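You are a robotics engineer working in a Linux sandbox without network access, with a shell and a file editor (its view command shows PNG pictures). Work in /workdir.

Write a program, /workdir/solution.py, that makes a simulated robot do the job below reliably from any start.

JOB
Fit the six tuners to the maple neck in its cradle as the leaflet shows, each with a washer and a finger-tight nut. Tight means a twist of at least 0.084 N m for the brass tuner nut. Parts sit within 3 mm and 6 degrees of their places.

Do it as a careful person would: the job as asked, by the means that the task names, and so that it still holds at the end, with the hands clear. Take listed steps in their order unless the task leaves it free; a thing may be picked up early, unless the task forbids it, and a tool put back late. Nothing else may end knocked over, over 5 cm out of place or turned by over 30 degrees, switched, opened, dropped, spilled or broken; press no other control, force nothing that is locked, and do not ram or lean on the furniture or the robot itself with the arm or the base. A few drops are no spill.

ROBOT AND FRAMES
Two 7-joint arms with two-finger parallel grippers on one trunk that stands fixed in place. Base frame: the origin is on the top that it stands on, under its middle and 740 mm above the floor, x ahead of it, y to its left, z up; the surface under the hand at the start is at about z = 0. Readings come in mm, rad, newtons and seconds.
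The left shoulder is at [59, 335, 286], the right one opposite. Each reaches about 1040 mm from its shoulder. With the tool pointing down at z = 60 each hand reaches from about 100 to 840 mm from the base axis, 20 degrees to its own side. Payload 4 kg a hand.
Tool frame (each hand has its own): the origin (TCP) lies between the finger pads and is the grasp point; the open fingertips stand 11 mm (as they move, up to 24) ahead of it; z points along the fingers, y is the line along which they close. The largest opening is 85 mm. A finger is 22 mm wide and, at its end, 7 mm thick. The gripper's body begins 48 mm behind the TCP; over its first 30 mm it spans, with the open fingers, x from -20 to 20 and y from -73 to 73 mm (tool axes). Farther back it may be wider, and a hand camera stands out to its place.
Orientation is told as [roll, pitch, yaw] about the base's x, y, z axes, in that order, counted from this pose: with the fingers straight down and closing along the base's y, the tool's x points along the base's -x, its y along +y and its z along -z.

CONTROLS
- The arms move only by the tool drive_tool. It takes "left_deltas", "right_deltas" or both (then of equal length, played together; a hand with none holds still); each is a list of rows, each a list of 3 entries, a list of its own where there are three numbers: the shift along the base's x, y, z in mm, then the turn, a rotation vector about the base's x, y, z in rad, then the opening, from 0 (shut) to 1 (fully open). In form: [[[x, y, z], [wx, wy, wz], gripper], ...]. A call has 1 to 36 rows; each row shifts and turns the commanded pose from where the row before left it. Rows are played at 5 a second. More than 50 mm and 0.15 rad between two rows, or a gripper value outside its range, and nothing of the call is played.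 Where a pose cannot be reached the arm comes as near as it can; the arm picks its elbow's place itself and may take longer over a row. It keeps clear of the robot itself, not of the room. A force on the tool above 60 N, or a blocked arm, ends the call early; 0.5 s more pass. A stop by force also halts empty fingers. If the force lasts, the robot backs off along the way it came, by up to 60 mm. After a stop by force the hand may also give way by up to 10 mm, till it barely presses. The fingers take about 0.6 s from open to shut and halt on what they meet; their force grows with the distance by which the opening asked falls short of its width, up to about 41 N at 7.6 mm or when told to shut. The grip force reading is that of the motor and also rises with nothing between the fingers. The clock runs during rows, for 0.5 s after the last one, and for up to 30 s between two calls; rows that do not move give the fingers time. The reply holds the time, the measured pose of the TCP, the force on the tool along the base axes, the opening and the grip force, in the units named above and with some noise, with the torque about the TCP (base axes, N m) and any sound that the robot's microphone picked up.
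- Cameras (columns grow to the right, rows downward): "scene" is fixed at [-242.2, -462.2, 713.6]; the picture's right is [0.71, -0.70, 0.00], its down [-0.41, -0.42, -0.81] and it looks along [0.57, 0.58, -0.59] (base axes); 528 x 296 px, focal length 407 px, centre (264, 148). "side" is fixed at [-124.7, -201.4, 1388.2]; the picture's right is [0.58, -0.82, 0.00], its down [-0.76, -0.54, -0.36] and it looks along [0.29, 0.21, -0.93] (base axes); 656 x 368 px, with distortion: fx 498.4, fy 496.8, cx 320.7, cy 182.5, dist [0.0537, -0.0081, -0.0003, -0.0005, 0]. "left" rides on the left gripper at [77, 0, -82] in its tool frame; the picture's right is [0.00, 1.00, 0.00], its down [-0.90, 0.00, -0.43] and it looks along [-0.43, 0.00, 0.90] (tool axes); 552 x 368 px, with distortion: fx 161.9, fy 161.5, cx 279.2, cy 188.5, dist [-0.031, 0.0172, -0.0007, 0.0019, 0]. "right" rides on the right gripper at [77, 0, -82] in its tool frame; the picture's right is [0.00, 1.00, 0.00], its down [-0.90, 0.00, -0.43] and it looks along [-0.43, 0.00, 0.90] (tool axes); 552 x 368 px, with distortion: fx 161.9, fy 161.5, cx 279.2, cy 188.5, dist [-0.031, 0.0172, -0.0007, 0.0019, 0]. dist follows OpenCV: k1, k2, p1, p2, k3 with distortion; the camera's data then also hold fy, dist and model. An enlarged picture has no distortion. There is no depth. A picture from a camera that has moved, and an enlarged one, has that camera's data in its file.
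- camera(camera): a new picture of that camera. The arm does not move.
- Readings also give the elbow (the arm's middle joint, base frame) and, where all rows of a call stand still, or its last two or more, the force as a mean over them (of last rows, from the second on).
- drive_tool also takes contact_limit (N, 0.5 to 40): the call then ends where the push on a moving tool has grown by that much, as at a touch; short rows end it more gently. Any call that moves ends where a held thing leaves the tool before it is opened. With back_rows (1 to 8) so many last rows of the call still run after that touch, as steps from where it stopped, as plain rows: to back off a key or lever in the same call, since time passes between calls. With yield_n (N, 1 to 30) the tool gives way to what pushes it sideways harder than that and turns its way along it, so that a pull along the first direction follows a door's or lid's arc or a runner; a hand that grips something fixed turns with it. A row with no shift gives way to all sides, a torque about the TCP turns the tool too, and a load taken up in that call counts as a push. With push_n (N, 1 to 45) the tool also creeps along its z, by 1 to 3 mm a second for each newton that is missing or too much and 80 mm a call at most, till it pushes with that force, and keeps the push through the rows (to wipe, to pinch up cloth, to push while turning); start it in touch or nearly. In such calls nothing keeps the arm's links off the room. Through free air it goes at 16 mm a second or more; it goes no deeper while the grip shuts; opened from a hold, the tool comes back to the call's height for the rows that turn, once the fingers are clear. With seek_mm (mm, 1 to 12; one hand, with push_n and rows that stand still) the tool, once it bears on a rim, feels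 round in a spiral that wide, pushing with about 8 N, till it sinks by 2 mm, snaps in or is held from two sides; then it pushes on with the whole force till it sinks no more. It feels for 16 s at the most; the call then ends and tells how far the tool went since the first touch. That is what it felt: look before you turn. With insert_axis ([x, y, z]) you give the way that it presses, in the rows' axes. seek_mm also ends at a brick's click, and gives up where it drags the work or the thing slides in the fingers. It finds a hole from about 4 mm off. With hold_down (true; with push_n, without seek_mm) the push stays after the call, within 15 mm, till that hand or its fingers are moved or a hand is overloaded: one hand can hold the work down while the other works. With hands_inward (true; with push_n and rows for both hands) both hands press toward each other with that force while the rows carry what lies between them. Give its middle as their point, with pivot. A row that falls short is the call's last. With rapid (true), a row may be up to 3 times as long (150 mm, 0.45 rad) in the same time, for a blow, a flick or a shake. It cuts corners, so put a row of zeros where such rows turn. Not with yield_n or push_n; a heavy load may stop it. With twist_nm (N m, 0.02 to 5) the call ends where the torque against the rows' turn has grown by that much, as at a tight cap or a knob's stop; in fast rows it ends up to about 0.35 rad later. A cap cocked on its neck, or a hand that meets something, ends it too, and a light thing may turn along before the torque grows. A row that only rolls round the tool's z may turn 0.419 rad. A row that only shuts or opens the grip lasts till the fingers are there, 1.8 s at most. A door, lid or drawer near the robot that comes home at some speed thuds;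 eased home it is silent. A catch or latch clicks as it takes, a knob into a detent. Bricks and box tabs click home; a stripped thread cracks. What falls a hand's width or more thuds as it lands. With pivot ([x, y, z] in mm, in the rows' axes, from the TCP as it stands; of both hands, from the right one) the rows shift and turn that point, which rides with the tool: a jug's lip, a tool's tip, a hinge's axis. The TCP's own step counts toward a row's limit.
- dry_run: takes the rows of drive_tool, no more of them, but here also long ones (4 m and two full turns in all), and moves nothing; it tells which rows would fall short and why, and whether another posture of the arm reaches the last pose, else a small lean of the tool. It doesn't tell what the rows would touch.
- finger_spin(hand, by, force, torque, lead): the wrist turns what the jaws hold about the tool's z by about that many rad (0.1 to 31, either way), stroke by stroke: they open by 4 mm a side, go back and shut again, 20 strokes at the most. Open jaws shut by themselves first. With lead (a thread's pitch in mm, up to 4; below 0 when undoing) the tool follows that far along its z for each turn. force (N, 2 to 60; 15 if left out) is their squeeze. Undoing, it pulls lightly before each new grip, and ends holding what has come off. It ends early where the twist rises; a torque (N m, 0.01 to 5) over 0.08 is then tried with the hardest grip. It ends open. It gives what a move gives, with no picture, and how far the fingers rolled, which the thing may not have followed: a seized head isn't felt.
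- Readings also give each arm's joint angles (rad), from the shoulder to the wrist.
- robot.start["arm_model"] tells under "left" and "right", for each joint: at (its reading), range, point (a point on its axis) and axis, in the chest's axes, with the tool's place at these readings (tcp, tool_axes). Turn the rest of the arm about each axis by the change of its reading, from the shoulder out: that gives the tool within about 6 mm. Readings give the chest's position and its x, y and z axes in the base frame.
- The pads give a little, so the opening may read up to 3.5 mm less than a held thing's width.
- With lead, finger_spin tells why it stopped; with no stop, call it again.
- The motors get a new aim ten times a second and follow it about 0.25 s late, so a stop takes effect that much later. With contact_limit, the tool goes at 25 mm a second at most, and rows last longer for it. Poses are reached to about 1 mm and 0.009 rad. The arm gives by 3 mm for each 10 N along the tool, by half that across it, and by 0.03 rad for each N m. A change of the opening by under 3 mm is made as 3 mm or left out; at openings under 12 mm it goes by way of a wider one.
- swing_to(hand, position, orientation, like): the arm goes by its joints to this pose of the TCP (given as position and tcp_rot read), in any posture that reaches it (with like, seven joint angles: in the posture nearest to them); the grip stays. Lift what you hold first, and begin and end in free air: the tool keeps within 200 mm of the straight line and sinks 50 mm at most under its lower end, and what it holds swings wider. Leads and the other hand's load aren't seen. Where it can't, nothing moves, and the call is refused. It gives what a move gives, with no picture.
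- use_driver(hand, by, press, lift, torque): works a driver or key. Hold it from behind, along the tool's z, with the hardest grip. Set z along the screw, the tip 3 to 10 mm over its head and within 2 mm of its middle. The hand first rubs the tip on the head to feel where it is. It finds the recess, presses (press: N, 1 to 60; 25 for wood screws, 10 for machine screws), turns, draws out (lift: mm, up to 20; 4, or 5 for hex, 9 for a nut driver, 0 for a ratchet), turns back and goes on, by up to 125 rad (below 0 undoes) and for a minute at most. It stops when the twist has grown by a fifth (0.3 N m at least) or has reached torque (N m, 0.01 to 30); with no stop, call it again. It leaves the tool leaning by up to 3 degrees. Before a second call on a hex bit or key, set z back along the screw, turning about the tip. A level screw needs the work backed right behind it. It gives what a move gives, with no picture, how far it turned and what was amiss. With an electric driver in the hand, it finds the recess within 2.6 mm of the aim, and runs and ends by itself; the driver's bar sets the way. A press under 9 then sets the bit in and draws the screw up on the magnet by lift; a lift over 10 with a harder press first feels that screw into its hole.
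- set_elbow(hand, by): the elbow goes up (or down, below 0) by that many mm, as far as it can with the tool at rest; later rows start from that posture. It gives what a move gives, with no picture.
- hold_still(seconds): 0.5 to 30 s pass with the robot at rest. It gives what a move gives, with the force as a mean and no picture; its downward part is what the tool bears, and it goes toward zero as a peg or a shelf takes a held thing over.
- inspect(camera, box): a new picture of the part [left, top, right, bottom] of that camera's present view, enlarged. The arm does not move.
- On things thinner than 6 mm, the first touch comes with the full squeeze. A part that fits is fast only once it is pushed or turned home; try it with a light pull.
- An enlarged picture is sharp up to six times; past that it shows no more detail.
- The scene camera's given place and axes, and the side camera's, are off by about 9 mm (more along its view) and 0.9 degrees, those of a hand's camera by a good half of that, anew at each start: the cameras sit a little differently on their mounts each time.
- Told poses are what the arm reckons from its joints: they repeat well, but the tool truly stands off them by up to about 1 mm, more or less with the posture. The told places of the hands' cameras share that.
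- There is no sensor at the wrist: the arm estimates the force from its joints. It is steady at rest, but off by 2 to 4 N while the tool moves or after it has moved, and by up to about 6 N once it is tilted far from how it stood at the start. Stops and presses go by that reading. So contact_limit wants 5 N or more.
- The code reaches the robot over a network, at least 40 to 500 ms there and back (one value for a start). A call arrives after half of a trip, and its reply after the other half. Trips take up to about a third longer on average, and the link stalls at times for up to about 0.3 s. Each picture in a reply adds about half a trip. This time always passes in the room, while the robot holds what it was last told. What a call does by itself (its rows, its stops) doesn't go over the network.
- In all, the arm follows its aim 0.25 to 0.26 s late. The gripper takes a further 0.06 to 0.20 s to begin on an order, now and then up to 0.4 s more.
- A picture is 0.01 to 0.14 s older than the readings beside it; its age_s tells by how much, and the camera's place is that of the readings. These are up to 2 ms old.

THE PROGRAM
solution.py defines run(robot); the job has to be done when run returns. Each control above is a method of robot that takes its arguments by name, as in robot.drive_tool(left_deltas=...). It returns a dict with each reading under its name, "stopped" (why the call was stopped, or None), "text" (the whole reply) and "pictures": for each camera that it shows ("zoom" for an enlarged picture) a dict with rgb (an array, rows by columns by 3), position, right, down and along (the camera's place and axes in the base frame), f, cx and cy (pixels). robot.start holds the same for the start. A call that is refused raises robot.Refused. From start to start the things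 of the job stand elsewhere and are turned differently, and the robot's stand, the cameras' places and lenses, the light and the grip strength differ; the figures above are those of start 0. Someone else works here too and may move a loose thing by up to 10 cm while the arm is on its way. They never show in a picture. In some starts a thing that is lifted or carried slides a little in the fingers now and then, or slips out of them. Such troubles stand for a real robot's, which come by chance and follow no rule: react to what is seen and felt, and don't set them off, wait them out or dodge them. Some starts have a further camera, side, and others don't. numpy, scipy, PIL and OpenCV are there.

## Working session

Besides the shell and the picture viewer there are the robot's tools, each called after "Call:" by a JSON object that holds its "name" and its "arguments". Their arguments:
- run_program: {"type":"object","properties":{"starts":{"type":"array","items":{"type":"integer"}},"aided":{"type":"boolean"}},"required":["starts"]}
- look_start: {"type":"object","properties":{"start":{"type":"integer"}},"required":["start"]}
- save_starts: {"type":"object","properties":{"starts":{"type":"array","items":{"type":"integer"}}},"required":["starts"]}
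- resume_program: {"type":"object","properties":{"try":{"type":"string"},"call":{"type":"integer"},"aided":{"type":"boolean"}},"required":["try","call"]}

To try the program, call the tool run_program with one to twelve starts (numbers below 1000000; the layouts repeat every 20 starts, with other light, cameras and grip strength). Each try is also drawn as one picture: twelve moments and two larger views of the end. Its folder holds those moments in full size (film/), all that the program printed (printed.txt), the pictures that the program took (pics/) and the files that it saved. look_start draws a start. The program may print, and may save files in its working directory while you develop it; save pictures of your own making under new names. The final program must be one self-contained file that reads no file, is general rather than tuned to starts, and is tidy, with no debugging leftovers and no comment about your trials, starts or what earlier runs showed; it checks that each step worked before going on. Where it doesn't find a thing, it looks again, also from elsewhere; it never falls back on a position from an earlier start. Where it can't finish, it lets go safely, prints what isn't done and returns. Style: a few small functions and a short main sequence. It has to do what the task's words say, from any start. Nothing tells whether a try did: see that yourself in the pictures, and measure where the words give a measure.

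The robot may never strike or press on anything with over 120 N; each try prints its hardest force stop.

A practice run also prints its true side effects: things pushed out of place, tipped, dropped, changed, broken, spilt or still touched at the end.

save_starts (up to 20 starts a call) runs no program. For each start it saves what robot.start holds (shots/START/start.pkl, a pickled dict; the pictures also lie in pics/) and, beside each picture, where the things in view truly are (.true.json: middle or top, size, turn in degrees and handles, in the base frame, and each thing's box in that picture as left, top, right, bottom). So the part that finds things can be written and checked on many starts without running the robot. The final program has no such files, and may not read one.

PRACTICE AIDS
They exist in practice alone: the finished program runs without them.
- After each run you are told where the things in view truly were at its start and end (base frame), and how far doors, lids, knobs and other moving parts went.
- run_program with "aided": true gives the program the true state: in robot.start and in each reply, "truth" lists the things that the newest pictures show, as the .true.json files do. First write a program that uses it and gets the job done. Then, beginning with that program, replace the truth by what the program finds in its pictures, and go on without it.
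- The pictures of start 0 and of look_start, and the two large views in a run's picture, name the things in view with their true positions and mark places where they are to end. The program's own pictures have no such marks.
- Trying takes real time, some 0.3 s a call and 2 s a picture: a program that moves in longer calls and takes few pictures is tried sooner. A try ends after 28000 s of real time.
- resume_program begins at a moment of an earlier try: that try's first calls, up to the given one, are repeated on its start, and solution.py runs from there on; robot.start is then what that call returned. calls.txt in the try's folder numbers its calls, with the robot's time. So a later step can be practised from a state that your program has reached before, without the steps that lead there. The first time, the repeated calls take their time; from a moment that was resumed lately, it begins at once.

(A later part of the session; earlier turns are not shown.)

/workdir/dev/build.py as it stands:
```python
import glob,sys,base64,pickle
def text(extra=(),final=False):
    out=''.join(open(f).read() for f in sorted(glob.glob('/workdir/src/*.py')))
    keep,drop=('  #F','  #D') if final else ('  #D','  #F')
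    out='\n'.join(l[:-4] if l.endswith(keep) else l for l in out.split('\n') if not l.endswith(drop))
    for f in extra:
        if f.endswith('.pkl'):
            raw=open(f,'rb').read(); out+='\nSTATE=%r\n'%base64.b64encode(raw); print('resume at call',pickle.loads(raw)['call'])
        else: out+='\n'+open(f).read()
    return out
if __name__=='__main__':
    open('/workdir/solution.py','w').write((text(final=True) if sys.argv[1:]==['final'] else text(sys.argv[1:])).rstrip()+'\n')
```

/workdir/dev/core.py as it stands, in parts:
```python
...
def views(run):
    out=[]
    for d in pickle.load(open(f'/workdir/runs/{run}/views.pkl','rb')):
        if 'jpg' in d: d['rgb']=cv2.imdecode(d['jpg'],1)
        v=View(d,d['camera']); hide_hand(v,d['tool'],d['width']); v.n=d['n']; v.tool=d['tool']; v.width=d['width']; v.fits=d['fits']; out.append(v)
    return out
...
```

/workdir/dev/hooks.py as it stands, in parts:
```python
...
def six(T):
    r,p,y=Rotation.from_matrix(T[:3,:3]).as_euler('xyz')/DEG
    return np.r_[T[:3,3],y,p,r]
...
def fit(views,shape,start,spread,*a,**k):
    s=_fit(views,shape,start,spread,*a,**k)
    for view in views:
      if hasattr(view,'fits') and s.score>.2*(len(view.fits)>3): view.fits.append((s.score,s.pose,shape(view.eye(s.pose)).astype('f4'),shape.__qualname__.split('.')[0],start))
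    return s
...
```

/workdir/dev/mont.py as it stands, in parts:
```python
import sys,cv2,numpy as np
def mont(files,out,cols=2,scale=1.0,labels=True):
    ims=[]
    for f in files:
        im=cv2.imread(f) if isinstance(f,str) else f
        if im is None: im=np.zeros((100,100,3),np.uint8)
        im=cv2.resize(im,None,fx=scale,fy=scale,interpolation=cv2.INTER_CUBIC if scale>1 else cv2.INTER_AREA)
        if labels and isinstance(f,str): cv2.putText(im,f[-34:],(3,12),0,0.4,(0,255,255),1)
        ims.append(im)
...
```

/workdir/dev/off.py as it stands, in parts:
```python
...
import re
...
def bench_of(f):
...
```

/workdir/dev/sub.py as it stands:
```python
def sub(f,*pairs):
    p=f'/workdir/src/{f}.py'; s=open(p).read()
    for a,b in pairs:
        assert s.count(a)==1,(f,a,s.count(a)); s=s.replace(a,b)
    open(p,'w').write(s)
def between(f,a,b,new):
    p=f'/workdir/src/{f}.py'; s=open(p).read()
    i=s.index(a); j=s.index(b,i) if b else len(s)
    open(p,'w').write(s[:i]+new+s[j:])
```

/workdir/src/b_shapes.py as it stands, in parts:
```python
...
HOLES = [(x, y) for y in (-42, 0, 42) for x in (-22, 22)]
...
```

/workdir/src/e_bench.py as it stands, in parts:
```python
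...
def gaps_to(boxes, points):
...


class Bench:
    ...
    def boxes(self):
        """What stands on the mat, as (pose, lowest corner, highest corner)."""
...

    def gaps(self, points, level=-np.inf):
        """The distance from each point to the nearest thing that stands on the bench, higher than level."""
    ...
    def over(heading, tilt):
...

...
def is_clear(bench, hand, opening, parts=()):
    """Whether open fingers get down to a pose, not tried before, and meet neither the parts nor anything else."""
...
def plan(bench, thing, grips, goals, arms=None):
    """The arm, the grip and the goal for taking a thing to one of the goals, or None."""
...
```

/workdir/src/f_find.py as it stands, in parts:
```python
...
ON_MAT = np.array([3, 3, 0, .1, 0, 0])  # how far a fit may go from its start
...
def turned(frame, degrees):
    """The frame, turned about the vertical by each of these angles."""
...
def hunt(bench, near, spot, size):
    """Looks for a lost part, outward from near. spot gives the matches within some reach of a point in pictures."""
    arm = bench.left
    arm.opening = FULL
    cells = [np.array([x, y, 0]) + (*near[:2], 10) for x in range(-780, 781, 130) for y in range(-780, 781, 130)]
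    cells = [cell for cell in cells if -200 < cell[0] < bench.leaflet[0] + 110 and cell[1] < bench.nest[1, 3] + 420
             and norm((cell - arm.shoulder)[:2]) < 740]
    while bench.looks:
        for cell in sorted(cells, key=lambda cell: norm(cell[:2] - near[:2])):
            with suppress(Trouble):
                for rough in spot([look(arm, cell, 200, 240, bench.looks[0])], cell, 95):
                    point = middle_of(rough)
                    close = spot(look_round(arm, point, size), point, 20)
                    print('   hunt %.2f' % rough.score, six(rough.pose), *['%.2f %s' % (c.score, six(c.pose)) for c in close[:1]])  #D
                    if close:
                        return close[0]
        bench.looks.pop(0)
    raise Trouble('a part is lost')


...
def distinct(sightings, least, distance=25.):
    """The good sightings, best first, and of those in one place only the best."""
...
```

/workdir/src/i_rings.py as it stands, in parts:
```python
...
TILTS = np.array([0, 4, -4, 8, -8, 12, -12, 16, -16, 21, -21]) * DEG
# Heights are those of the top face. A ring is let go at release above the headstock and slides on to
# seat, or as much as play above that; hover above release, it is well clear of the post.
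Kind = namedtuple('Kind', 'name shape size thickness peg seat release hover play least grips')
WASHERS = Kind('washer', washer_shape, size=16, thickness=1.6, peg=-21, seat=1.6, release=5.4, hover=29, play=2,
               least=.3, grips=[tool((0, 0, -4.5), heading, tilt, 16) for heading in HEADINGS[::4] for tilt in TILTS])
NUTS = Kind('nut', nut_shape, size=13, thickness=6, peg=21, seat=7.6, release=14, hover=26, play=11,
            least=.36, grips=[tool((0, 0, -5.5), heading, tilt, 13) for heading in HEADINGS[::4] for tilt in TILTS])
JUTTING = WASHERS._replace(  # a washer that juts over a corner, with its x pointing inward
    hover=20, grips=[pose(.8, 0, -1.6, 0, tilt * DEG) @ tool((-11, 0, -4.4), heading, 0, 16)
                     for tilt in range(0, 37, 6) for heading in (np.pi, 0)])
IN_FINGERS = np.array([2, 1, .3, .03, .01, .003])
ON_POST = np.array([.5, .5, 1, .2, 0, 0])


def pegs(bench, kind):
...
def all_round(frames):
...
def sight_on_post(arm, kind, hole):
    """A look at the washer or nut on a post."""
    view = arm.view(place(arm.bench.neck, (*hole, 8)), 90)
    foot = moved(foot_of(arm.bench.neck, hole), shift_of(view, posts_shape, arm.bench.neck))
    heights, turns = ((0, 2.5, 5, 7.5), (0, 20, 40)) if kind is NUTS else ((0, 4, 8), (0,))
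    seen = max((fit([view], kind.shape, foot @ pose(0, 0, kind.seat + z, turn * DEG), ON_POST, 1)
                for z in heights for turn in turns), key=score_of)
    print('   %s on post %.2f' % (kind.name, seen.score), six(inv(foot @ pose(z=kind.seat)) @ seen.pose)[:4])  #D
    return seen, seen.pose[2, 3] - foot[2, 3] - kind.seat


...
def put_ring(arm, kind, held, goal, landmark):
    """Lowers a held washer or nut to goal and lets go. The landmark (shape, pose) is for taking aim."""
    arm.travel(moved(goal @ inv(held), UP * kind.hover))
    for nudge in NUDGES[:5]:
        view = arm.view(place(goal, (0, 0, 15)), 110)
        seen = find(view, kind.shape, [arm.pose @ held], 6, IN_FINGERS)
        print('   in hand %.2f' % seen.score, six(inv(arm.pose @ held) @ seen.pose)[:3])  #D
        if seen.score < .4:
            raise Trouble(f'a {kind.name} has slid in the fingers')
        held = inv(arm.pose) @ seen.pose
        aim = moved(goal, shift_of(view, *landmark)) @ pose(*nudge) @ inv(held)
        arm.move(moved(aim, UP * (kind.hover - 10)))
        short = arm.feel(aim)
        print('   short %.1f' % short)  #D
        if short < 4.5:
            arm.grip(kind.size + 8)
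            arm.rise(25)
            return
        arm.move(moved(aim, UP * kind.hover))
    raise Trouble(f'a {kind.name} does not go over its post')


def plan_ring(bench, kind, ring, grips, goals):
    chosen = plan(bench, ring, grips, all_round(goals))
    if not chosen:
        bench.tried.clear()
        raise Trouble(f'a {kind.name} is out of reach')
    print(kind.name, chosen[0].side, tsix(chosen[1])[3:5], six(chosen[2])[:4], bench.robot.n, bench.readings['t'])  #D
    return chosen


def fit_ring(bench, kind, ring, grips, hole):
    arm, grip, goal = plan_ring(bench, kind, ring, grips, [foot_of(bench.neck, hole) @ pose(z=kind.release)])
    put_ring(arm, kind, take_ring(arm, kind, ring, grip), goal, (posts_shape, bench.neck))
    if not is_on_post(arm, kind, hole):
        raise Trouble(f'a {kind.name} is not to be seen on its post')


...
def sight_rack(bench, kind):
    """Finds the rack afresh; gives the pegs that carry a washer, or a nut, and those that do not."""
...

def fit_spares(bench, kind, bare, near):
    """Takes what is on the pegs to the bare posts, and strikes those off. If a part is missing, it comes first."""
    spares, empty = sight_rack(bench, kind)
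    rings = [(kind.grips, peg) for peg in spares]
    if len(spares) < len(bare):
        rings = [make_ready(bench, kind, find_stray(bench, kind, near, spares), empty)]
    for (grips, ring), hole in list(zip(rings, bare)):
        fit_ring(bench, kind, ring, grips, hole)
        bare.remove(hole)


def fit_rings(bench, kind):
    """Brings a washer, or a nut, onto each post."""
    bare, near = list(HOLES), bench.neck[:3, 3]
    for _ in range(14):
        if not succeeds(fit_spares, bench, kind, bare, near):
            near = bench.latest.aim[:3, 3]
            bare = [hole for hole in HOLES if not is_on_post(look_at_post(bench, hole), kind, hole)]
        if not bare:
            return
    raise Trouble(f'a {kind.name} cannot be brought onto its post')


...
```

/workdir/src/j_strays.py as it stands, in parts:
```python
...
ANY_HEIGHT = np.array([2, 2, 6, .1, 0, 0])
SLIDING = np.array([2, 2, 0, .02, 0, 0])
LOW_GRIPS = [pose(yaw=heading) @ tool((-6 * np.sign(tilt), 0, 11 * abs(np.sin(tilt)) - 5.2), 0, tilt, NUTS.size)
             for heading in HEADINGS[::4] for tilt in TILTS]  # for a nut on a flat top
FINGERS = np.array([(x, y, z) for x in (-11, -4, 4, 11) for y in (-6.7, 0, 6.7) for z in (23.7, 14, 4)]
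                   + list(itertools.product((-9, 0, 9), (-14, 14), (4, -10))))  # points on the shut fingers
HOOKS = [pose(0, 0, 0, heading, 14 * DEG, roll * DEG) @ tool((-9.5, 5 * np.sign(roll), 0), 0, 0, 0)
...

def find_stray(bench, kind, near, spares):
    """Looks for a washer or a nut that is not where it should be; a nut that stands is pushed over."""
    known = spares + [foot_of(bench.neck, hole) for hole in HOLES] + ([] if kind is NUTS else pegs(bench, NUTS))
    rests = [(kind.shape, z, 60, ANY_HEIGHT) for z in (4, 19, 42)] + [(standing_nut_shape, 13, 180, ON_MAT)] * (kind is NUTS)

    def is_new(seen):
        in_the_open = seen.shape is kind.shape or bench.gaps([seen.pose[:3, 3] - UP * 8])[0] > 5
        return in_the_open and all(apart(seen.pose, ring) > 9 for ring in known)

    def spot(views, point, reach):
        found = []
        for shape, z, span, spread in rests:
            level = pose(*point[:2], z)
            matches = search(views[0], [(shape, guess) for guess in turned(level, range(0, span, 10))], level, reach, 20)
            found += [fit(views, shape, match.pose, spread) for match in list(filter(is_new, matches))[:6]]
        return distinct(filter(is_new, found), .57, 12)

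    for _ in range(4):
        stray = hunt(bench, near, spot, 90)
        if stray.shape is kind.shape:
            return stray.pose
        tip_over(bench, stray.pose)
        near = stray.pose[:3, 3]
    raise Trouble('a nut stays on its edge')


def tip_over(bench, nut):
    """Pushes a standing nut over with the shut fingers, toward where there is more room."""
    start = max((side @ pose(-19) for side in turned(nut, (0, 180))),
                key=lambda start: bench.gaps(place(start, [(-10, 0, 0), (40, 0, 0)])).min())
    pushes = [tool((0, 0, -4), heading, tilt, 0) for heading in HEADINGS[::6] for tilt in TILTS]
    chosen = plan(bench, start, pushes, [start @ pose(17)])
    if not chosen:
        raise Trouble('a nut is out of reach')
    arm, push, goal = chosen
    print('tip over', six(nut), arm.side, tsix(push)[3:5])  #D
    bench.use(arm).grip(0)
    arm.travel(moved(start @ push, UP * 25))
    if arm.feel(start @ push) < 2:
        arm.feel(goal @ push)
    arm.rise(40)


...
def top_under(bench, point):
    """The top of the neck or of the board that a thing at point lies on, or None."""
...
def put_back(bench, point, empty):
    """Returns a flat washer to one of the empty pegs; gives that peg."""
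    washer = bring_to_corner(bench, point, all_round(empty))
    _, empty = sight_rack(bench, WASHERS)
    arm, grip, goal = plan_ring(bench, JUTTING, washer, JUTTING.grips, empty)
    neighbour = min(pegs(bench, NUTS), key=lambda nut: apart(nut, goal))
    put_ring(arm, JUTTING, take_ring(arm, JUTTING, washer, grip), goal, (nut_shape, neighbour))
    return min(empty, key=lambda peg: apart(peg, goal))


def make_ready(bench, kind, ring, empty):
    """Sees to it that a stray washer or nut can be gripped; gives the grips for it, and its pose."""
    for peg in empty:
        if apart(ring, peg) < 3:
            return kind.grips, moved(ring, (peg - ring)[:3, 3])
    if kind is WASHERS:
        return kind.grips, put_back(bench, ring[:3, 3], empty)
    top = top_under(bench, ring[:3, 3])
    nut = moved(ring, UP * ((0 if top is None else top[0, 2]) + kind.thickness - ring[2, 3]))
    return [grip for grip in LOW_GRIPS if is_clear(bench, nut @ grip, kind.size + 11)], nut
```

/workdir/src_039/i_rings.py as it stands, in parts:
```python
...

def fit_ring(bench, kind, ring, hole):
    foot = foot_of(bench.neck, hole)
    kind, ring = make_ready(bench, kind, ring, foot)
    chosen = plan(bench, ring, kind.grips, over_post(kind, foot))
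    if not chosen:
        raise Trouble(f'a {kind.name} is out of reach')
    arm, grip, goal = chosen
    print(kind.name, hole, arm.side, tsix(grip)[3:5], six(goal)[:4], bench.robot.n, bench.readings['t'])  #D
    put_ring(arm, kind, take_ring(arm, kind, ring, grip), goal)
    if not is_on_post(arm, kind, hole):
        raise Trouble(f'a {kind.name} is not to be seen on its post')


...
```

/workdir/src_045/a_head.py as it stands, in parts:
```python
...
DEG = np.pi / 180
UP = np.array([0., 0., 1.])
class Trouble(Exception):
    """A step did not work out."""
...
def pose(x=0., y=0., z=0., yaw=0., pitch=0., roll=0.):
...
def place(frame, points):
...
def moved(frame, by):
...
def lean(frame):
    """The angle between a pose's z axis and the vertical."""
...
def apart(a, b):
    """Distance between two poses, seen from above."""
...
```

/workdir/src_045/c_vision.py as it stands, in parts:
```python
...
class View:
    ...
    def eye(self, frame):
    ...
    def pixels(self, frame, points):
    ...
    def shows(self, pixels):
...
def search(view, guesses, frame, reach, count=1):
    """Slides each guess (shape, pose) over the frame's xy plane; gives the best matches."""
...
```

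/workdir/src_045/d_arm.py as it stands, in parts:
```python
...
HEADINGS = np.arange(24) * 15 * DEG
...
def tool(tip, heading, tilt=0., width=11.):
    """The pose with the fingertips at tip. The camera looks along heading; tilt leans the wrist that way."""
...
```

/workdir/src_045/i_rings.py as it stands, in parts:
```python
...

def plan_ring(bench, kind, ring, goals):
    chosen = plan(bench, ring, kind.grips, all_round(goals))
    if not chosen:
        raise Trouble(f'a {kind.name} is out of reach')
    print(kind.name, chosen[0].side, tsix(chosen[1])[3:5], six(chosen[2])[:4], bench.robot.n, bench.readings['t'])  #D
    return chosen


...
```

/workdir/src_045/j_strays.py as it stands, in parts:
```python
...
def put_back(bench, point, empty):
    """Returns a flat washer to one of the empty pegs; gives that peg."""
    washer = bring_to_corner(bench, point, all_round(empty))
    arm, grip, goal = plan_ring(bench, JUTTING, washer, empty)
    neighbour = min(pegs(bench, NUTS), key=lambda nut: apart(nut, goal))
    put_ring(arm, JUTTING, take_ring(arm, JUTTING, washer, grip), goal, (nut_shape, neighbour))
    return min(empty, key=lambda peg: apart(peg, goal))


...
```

```bash
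cd /workdir && cp -r src src_047 && python3 - <<'E'
import sys; sys.path.insert(0,'dev')
from sub import *
sub('f_find',
("if -200 < cell[0] < bench.leaflet[0] + 110 and cell[1] < bench.nest[1, 3] + 420","if -240 < cell[0] < bench.leaflet[0] + 110 and cell[1] < bench.nest[1, 3] + 490"),
("and norm((cell - arm.shoulder)[:2]) < 740]","and norm((cell - arm.shoulder)[:2]) < 780]"))
sub('i_rings',
("seat release hover play least grips')","seat release hover play least give grips')"),
("""               least=.3, grips=[tool((0, 0, -4.5), heading, tilt, 16) for heading in HEADINGS[::4] for tilt in TILTS])""",
"""               least=.3, give=IN_FINGERS,
               grips=[tool((0, 0, -4.5), heading, tilt, 16) for heading in HEADINGS[::4] for tilt in TILTS])"""),
("""            least=.36, grips=[tool((0, 0, -5.5), heading, tilt, 13) for heading in HEADINGS[::4] for tilt in TILTS])""",
"""            least=.36, give=IN_FINGERS,
            grips=[tool((0, 0, -5.5), heading, tilt, 13) for heading in HEADINGS[::4] for tilt in TILTS])"""),
("""IN_FINGERS = np.array([2, 1, .3, .03, .01, .003])
ON_POST = np.array([.5, .5, 1, .2, 0, 0])
""","""LEANING = WASHERS._replace(  # a washer that leans on something, with its x pointing downhill
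    release=12, hover=24, give=np.array([1, 1, 1, 0, .05, .05]),
    grips=[pose(0, 0, -.8, 0, -tilt * DEG) @ tool((-3, 0, -2.8), heading, 0, 16)
           for tilt in range(6, 43, 6) for heading in (np.pi, 0)])
"""),
("""* DEG
# Heights""","""* DEG
IN_FINGERS = np.array([2, 1, .3, .03, .01, .003])
ON_POST = np.array([.5, .5, 1, .2, 0, 0])
# Heights"""),
("if kind is NUTS else ((0, 4, 8), (0,))","if kind.name == 'nut' else ((0, 4, 8), (0,))"),
("[arm.pose @ held], 6, IN_FINGERS)","[arm.pose @ held], 6, kind.give)"),
("""def plan_ring(bench, kind, ring, grips, goals):
    chosen = plan(bench, ring, grips, all_round(goals))""","""def plan_ring(bench, kind, ring, goals):
    chosen = plan(bench, ring, kind.grips, all_round(goals))"""),
("""def fit_ring(bench, kind, ring, grips, hole):
    arm, grip, goal = plan_ring(bench, kind, ring, grips, [""","""def fit_ring(bench, kind, ring, hole):
    arm, grip, goal = plan_ring(bench, kind, ring, ["""))
between('i_rings','def fit_spares','def fit_rings','''def fit_spares(bench, kind, bare, near):
    """Takes what is on the pegs, or a part that has gone astray, to the bare posts, and strikes those off."""
    spares, empty = sight_rack(bench, kind)
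    rings = [(kind, peg) for peg in spares]
    if len(spares) < len(bare) and (kind is NUTS or not spares):  # a stray nut could be in the way of the others
        rings = [make_ready(bench, kind, find_stray(bench, kind, near, spares), empty)]
    for ring, hole in list(zip(rings, bare)):
        fit_ring(bench, *ring, hole)
        bare.remove(hole)


''')
between('j_strays','def find_stray','def tip_over','''def match_rings(views, shape, guesses, spread, reach, plausible):
    """Matches for a washer or a nut. All the pictures must show it in one place, or nearly."""
    level, found = pose(*guesses[0][:3, 3]), []
    matches = search(views[0], [(shape, guess) for guess in guesses], level, reach, 20)
    for match in itertools.islice(filter(plausible, matches), 6):
        joint = fit(views, shape, match.pose, spread)
        found.append(joint._replace(score=np.mean([fit([view], shape, joint.pose, SLIGHTLY, .6).score for view in views])))
    return list(filter(plausible, found))


def spot_rings(bench, kind, known, views, point, reach):
    """Washers, or nuts, within reach of point, lying, leaning or standing, other than the known ones."""
    def shows_face(frame):
        return views[0].eye(frame)[2] > .45 * norm(views[0].eye(frame))

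    def plausible(seen):
        sight = views[0].eye(seen.pose) / norm(views[0].eye(seen.pose))
        gap = bench.gaps([place(seen.pose, (0, 0, -8 * (seen.shape is standing_nut_shape)))])[0]
        propped = gap > 5 if seen.shape is standing_nut_shape else lean(seen.pose) < FLAT or gap < 6
        return propped and shows_face(seen.pose) and norm(np.cross(place(inv(seen.pose), known), sight), axis=1).min() > 6

    levels = [pose(*point[:2], z) for z in (4, 19, 42)]
    rests = [(kind.shape, turned(level, range(0, 60, 10)), ANY_HEIGHT) for level in levels]
    if kind is NUTS:
        rests.append((standing_nut_shape, turned(pose(*point[:2], 13), range(0, 180, 10)), ON_MAT))
    else:
        slopes = [pose(0, 0, 2, heading, tilt * DEG) for heading in HEADINGS for tilt in (35, 52, 68)]
        rests += [(kind.shape, list(filter(shows_face, level @ slopes)), ASLANT) for level in levels]
    return distinct([seen for rest in rests for seen in match_rings(views, *rest, reach, plausible)], .6, 12)


def find_stray(bench, kind, near, spares):
    """Looks for a washer or a nut that is not where it should be; a nut that stands is pushed over."""
    rings = spares if kind is NUTS else pegs(bench, NUTS)
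    known = [ring[:3, 3] for ring in rings] + [place(bench.neck, (*hole, kind.seat)) for hole in HOLES]
    for _ in range(4):
        stray = hunt(bench, near, partial(spot_rings, bench, kind, known), 90)
        if stray.shape is kind.shape:
            return stray.pose
        tip_over(bench, stray.pose)
        near = stray.pose[:3, 3]
    raise Trouble('a nut stays on its edge')


''')
sub('j_strays',
("""SLIDING = np.array([2, 2, 0, .02, 0, 0])
""","""SLIDING = np.array([2, 2, 0, .02, 0, 0])
ASLANT = np.array([4, 4, 4, 0, .2, .2])
SLIGHTLY = np.array([.3, .3, .3, 0, 0, 0])
FLAT = 18 * DEG  # a washer that leans less cannot be pinched
"""),
("plan_ring(bench, JUTTING, washer, JUTTING.grips, empty)","plan_ring(bench, JUTTING, washer, empty)"))
s=open('src/j_strays.py').read()
s=s[:s.index('def make_ready')]+'''def make_ready(bench, kind, ring, empty):
    """Sees to it that a stray washer or nut can be gripped; gives the kind, with the grips for it, and its pose."""
    for peg in empty:
        if apart(ring, peg) < 3 and lean(ring) < FLAT:
            return kind, moved(ring, (peg - ring)[:3, 3])
    if kind is NUTS:
        top = top_under(bench, ring[:3, 3])
        kind, ring = LOW_NUT, moved(ring, UP * ((0 if top is None else top[0, 2]) + kind.thickness - ring[2, 3]))
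    elif lean(ring) > FLAT:
        kind, ring = LEANING, pose(*ring[:3, 3], np.arctan2(ring[1, 2], ring[0, 2]), lean(ring))
    else:
        return kind, put_back(bench, ring[:3, 3], empty)
    return kind._replace(grips=[grip for grip in kind.grips if is_clear(bench, ring @ grip, kind.size + 11)]), ring
'''
a=s.index('LOW_GRIPS ='); b=s.index('FINGERS = np.array([(x')
s=s[:a]+s[b:]
open('src/j_strays.py','w').write(s)
sub('i_rings',("LEANING = WASHERS","""LOW_NUT = NUTS._replace(  # a nut on a flat top
    grips=[pose(yaw=heading) @ tool((-6 * np.sign(tilt), 0, 11 * abs(np.sin(tilt)) - 5.2), 0, tilt, 13)
           for heading in HEADINGS[::4] for tilt in TILTS])
LEANING = WASHERS"""))
E
grep -n "is NUTS\|is WASHERS\|is JUTTING\|LOW_GRIPS" src/*.py | cut -c1-140; cat dev/hooks.py | cut -c1-220; cat dev/e13.py | cut -c1-200
```

```text
src/i_rings.py:73:    while kind is JUTTING and 16.3 < arm.width < 22 and norm((goal - arm.aim)[:3, 3]) < 3:  # they met the corner
src/i_rings.py:156:    if len(spares) < len(bare) and (kind is NUTS or not spares):  # a stray nut could be in the way of the others
src/j_strays.py:42:    if kind is NUTS:
src/j_strays.py:52:    rings = spares if kind is NUTS else pegs(bench, NUTS)
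src/j_strays.py:253:    if kind is NUTS:
# ---- dev hooks
import pickle, time, sys
import warnings; warnings.simplefilter('ignore')
np.set_printoptions(precision=2,suppress=True,linewidth=170)
LOG=[]; T0=time.time()
def six(T):
    r,p,y=Rotation.from_matrix(T[:3,:3]).as_euler('xyz')/DEG
    return np.r_[T[:3,3],y,p,r]
def tsix(T): return six(T@FLIP)
class Spy:
    def __init__(s,robot): s.r=robot; s.start=robot.start; s.Refused=robot.Refused; s.n=0; s.calls=[]
    def __getattr__(s,name):
        def call(**kw):
            s.n+=1
            try: r=getattr(s.r,name)(**kw)
            except s.Refused as e: print(f'#{s.n} {name} REFUSED',e); raise
            s.calls.append((name,kw,{a:b for a,b in r.items() if a!='pictures'}))
            extra=[l for l in r['text'].split('\n') if not l.startswith(('left_','right_','chest','t:','left joints','right joints'))]
            if name=='dry_run':
                if 'every row' not in r['text']: print(f'#{s.n} dry',r['text'].split('(row')[-1][:60])
            elif name!='inspect' and (VERBOSE or any('changed by as much' not in e for e in extra)):
                hs=[h for h in('left','right') if h+'_deltas' in kw or kw.get('hand')==h] or ['left','right']
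                print(f'#{s.n} {name}',{k:(len(v) if 'deltas' in k else v) for k,v in kw.items()},'t',r.get('t'),*[(h[0],r[h+'_position'],r[h+'_tcp_rot'],'F',r[h+'_force'],'T',r[h+'_torque'],'w',r[h+'_gripper_width'],r[h
            return r
        return call
VERBOSE=False
_view=Arm.view
def _v(self,point,size):
    v=_view(self,point,size); v.n=self.bench.robot.n; v.tool=self.pose; v.width=self.width; v.fits=[]
    LOG.append(dict(n=v.n,jpg=cv2.imencode('.png',np.round(np.exp(v.image)-20).astype('u1'))[1],camera=v.camera,f=v.focal,cx=v.centre[0]+.5,cy=v.centre[1]+.5,free=np.packbits(v.free,1),tool=v.tool,width=v.width,fits=v.fi
Arm.view=_v
_fit=fit
def fit(views,shape,start,spread,*a,**k):
    s=_fit(views,shape,start,spread,*a,**k)
    for view in views:
      if hasattr(view,'fits') and s.score>.2*(len(view.fits)>3): view.fits.append((s.score,s.pose,shape(view.eye(s.pose)).astype('f4'),shape.__qualname__.split('.')[0],start))
    return s
def dump(spy):
    out=LOG
    pickle.dump(out,open('views.pkl','wb'))
    pickle.dump([(n,k,{a:b for a,b in r.items() if a!='pictures'}) for n,k,r in spy.calls],open('calls.pkl','wb'))
main=run
def run(robot):
    import sys,io
    spy=Spy(robot); t=time.time(); OUT=sys.stdout; sys.stdout=BUF=io.StringIO()
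    try: main(spy)
    except Exception:
        import traceback; print(' | '.join(l.strip().split(', in ')[-1] for l in traceback.format_exc().split('\n') if l.startswith('  File') or l[:1].strip()))
    dump(spy); sys.stdout=OUT; txt=BUF.getvalue(); open('log.txt','w').write(txt); print(*[l[:110] for l in txt.split("\n") if l[:2] in("Se","No","Al","Tr") and "purpose" not in l][-3:],sep='\n'); import resource; print(
import base64
def save(b,name):
    b.robot.hold_still(seconds=.5)
    st=dict(call=b.robot.n+BASE,nest=b.nest,neck=b.neck,rack=b.rack,seated=b.seated,leaflet=b.leaflet,extra=getattr(b,'extra',None),
        loose=[(t.score,t.pose,SIDES[t.shape]) for t in b.loose],
        arms=[dict(side=a.side,model=a.model,joints=a.joints,home=a.home,shoulder=a.shoulder,mount=a.mount,aim=a.aim,opening=a.opening,outward=a.outward,lens={k:(v.shape if k=='rgb' else v) for k,v in a.lens.items()}) fo
    pickle.dump(st,open(f'state_{name}.pkl','wb')); print('saved',name,'call',st['call']); open('log.txt','w').write(sys.stdout.getvalue())
BASE=0
def restore(robot):
    global BASE
    st=pickle.loads(base64.b64decode(STATE)); BASE=st['call']
    b=Bench.__new__(Bench); b.robot=robot; b.readings=robot.start
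    for k in('nest','neck','rack','seated','leaflet','extra'): setattr(b,k,st[k])
    b.loose=[Sighting(s,p,TUNERS[d]) for s,p,d in st['loose']]
    arms=[]
    for d in st['arms']:
        a=Arm.__new__(Arm); a.__dict__.update(OLD[d['side']]); a.__dict__.update(d); a.bench=b; a.lens['rgb']=np.zeros(a.lens['rgb'],'u1'); arms.append(a)
    b.left,b.right=b.arms=tuple(arms); b.latest=b.left; b.tried=[]; b.table=None; b.looks=list(LOOKS)
    return b
OLD={'left': {'model': {'at': [-0.23213, 0.25918, -0.73286, 1.68704, 0.18099, 1.26519, 2.60298], 'range': [[-3.05433, 3.05433], [-2.19911, 2.19911], [-3.05433, 3.05433], [0.03491, 2.53073], [-3.05433, 3.05433], [-2.04204
for _d in OLD.values(): _d['joints']=np.array(_d['joints']); _d['home']=np.array(_d['home'])
def main(robot):
    b=restore(robot)
    for x in b.arms: x.aim=x.pose
    succeeds(fit_rings,b,WASHERS)
```

```bash
cd /workdir/dev && cat > t49.py <<'E'
from off import *
for s,pt in [(6,(348,6,19)),(8,(304,-72,19)),(10,(248,349,19)),(1,(209,492,40)),(13,(-164,1017,1))]:
    run=f'047_start{s}'; f=sorted(glob.glob(f'/workdir/runs/{run}/state_lost*.pkl'))[-1]
    b,st=bench_of(f); n0=st['call']
    known=[r[:3,3] for r in pegs(b,NUTS)+pegs(b,WASHERS)[1:]]+[place(b.neck,(*h,1.6)) for h in HOLES]
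    out=[];t0=time.time();cnt=0
    for v in [v for v in views(run) if v.n>n0 and v.tool[2,3]>190][:22]:
        ray=v.camera[:3,2]; c=v.camera[:3,3]+ray*(10-v.camera[2,3])/ray[2]; cnt+=1
        for x in spot_rings(b,WASHERS,known,[v],c,95):
            out.append('%s#%d %.2f(%d)%s'%('*' if norm(x.pose[:2,3]-pt[:2])<9 else '',v.n,x.score,lean(x.pose)/DEG,place(inv(b.nest),x.pose[:3,3]).round().astype(int)))
    print(run,cnt,'%.1fs'%((time.time()-t0)/cnt),' '.join(out))
    if s==1:
        vs=[v for v in views(run) if v.n in(258,261,264)]
        print('close',[(round(x.score,2),six(x.pose)) for x in spot_rings(b,WASHERS,known,vs,np.array([208,491,40.]),20)])
E
python3 t49.py 2>&1 | sed 's/  */ /g' | cut -c1-1200
```

```text
047_start6 22 0.5s #304 0.64(46)[ 348 -297 1]
047_start8 22 0.5s 
047_start10 22 0.5s 
047_start1 22 0.5s 
close [(np.float64(0.78), array([207.85, 491.78, 41.79, 7.35, 0. , 0. ]))]
047_start13 22 0.5s 
```

```bash
cd /workdir/dev && sed -i 's/ray=v.camera\[:3,2\];/ray=v.camera[:3,:3]@np.r_[(np.array(v.free.shape[::-1])\/2-v.centre)\/v.focal,1];/' t49.py && python3 t49.py 2>&1 | sed 's/  */ /g' | cut -c1-1200
```

```text
047_start6 22 0.6s 
047_start8 22 0.6s #317 0.64(60)[ 345 -292 1] #317 0.60(60)[ 344 -294 22]
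047_start10 22 0.5s 
047_start1 22 0.5s *#249 0.92(0)[ 3 -55 20] *#249 0.80(0)[ 4 -55 8]
close [(np.float64(0.78), array([207.85, 491.78, 41.79, 7.35, 0. , 0. ]))]
047_start13 22 0.5s 
```

```bash
cd /workdir/dev && cat > t50.py <<'E'
from off import *
import core
def mr(views, shape, guesses, spread, reach, plausible):
    level = pose(*guesses[0][:3, 3])
    matches = search(views[0], [(shape, guess) for guess in guesses], level, reach, 60)
    if spread is ASLANT and abs(level[2,3]-21)<3:
      k=0
      for i,m in enumerate(matches):
        p=plausible(m); k+=p
        if norm(m.pose[:2,3]-pt[:2])<9:
            j=fit(views,shape,m.pose,spread); s=fit(views,shape,j.pose,SLIGHTLY,.6)
            e=views[0].eye(j.pose)
            print(run,views[0].n,'rank',i,k,'m %.2f'%m.score,p,'fit %.2f %.2f'%(j.score,s.score),plausible(j),(j.pose[:3,3]-pt).round(1),round(lean(j.pose)/DEG),'face %.2f'%(e[2]/norm(e)))
    return []
core.match_rings=mr
for s,pt in [(6,(348,6,19)),(8,(304,-72,19)),(10,(248,349,19))]:
    run=f'047_start{s}'; f=sorted(glob.glob(f'/workdir/runs/{run}/state_lost*.pkl'))[-1]
    b,st=bench_of(f); n0=st['call']
    known=[r[:3,3] for r in pegs(b,NUTS)]+[place(b.neck,(*h,1.6)) for h in HOLES]
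    for v in [v for v in views(run) if v.n>n0-3 and v.tool[2,3]>190][:30]:
        if v.shows(v.pixels(pose(),np.array([pt],float)))[0]: spot_rings(b,WASHERS,known,[v],np.array(pt,float)+(30,20,0),95)
E
python3 t50.py 2>&1 | sed 's/  */ /g' | cut -c1-200
```

```text
047_start6 246 rank 8 4 m 0.38 False fit 0.69 0.69 False [-0.2 -1.8 1.2] 60 face 0.33
047_start6 247 rank 8 5 m 0.42 True fit 0.72 0.71 False [-0.4 -1.5 0.9] 59 face 0.34
047_start6 250 rank 6 3 m 0.43 False fit 0.70 0.70 False [-0.3 -1.5 0.5] 59 face 0.35
047_start6 254 rank 5 3 m 0.49 True fit 0.47 0.47 True [-0.3 -0.9 1.3] 42 face 0.61
047_start6 258 rank 8 5 m 0.55 True fit 0.56 0.56 True [-0.2 0.2 1.1] 68 face 0.51
047_start6 260 rank 4 3 m 0.51 True fit 0.71 0.71 False [-0.6 -1.6 0.9] 58 face 0.45
047_start6 269 rank 3 2 m 0.58 True fit 0.76 0.79 True [-0.9 -1.5 1.3] 60 face 0.79
047_start6 269 rank 12 6 m 0.33 True fit 0.33 0.33 False [3.8 6.6 1.6] 62 face 0.23
047_start8 289 rank 5 3 m 0.43 True fit 0.66 0.66 True [1.6 1. 1.5] 70 face 0.47
047_start8 290 rank 5 3 m 0.43 True fit 0.52 0.52 True [0.5 1.4 1.9] 65 face 0.61
047_start8 293 rank 5 3 m 0.40 True fit 0.29 0.29 False [-5. 3.2 1.6] 63 face 0.32
047_start8 293 rank 6 4 m 0.40 True fit 0.66 0.66 False [ 1.6 -0.5 0.7] 69 face 0.37
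047_start8 297 rank 7 5 m 0.41 True fit 0.30 0.29 True [-1. -7.3 2.1] 68 face 0.60
047_start8 301 rank 3 3 m 0.70 True fit 0.78 0.78 True [2.9 0.8 0.8] 71 face 0.70
047_start8 303 rank 0 1 m 0.55 True fit 0.49 0.49 True [-4.9 -2.8 1.4] 62 face 0.83
047_start8 303 rank 39 7 m 0.09 True fit 0.14 0.13 True [7.7 3.3 1.9] 35 face 0.61
047_start10 290 rank 8 5 m 0.50 True fit 0.56 0.56 False [1.3 0.8 1.5] 64 face 0.44
047_start10 291 rank 8 5 m 0.54 True fit 0.68 0.67 False [0.6 0.5 0.6] 64 face 0.44
047_start10 294 rank 12 9 m 0.29 True fit 0.31 0.30 False [2.7 4.3 2.1] 68 face 0.29
047_start10 298 rank 6 3 m 0.57 False fit 0.40 0.43 False [-0.7 1. 1.2] 65 face 0.44
047_start10 310 rank 7 3 m 0.41 True fit 0.40 0.39 True [2.2 4.1 2.2] 62 face 0.75
047_start10 321 rank 7 5 m 0.51 True fit 0.36 0.36 False [3.2 0.3 2. ] 38 face 0.44
```

```bash
cd /workdir && python3 - <<'E'
import sys; sys.path.insert(0,'dev')
from sub import *
sub('j_strays',("> .45 * norm(views[0].eye(frame))","> .28 * norm(views[0].eye(frame))"),("plausible)], .6, 12)","plausible)], .55, 12)"),("islice(filter(plausible, matches), 6)","islice(filter(plausible, matches), 8)"),("level, reach, 20)","level, reach, 30)"))
E
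cd dev; sed -i 's/pegs(b,NUTS)+pegs(b,WASHERS)\[1:\]/pegs(b,NUTS)+pegs(b,WASHERS)[1:]/; s/\[:22\]/[:40]/' t49.py; python3 t49.py 2>&1 | sed 's/  */ /g' | cut -c1-1200
```

```text
047_start6 40 0.7s #280 0.56(39)[ 350 -270 -12]
047_start8 40 0.6s *#293 0.70(66)[ 101 -369 -13] #317 0.64(60)[ 345 -292 1] #317 0.60(60)[ 344 -294 22] #317 0.57(56)[ 344 -291 -13] #317 0.56(66)[ 345 -263 -13] #317 0.55(63)[ 346 -270 23] #333 0.55(66)[ 342 -241 2] #353 0.59(84)[300 -67 23]
047_start10 40 0.6s *#298 0.66(62)[ 91 -244 -14] *#298 0.63(63)[ 90 -247 0] #355 0.59(60)[ 352 -232 21] #355 0.59(52)[ 353 -325 3]
047_start1 40 0.6s *#249 0.92(0)[ 3 -55 20] *#249 0.80(0)[ 4 -55 8] #361 0.56(44)[ 437 -176 -14] #382 0.61(68)[ 355 -341 -13] #382 0.60(50)[ 355 -256 23] #382 0.59(62)[ 356 -350 23] #382 0.58(75)[ 313 -371 0] #382 0.57(36)[ 359 -263 -13] #382 0.57(72)[ 353 -335 1] #382 0.56(68)[ 358 -237 2]
close [(np.float64(0.78), array([207.85, 491.78, 41.79, 7.35, 0. , 0. ]))]
047_start13 36 0.6s #769 0.62(51)[ 356 -259 21] #769 0.56(67)[ 357 -240 26]
```

```bash
cd /workdir && python3 - <<'E'
import sys; sys.path.insert(0,'dev')
from sub import *
sub('j_strays',("""        gap = bench.gaps([place(seen.pose, (0, 0, -8 * (seen.shape is standing_nut_shape)))])[0]
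""","""        gap = gaps_to(bench.boxes(), place(seen.pose, [(0, 0, -8 * (seen.shape is standing_nut_shape))]))[0]
"""))
E
cat dev/drop.py | grep -n "stray\|_ready" | cut -c1-330; sed -i "s/^DROPS=.*; _put/DROPS={'washer':[1,0,0,1,0,0],'nut':[0,1,0,1,0,0]}; _put/" dev/drop.py; python3 dev/build.py dev/hooks.py dev/drop.py; python3 -c "import solution"
```

```text
3:_ready=make_ready
4:def make_ready(bench,kind,ring,empty):
5:    FRESH[0]=False; return _ready(bench,kind,ring,empty)
20:_stray=find_stray
21:def find_stray(b,kind,near,spares):
22:    save(b,'lost%d'%b.robot.n); r=_stray(b,kind,near,spares); print('stray',place(inv(b.nest),r[:3,3])[:2].round(),r[:3,3],[t for t in truth(b,kind.name) if norm(np.subtract(t[0],r[:3,3])[:2])<15]); return r
```

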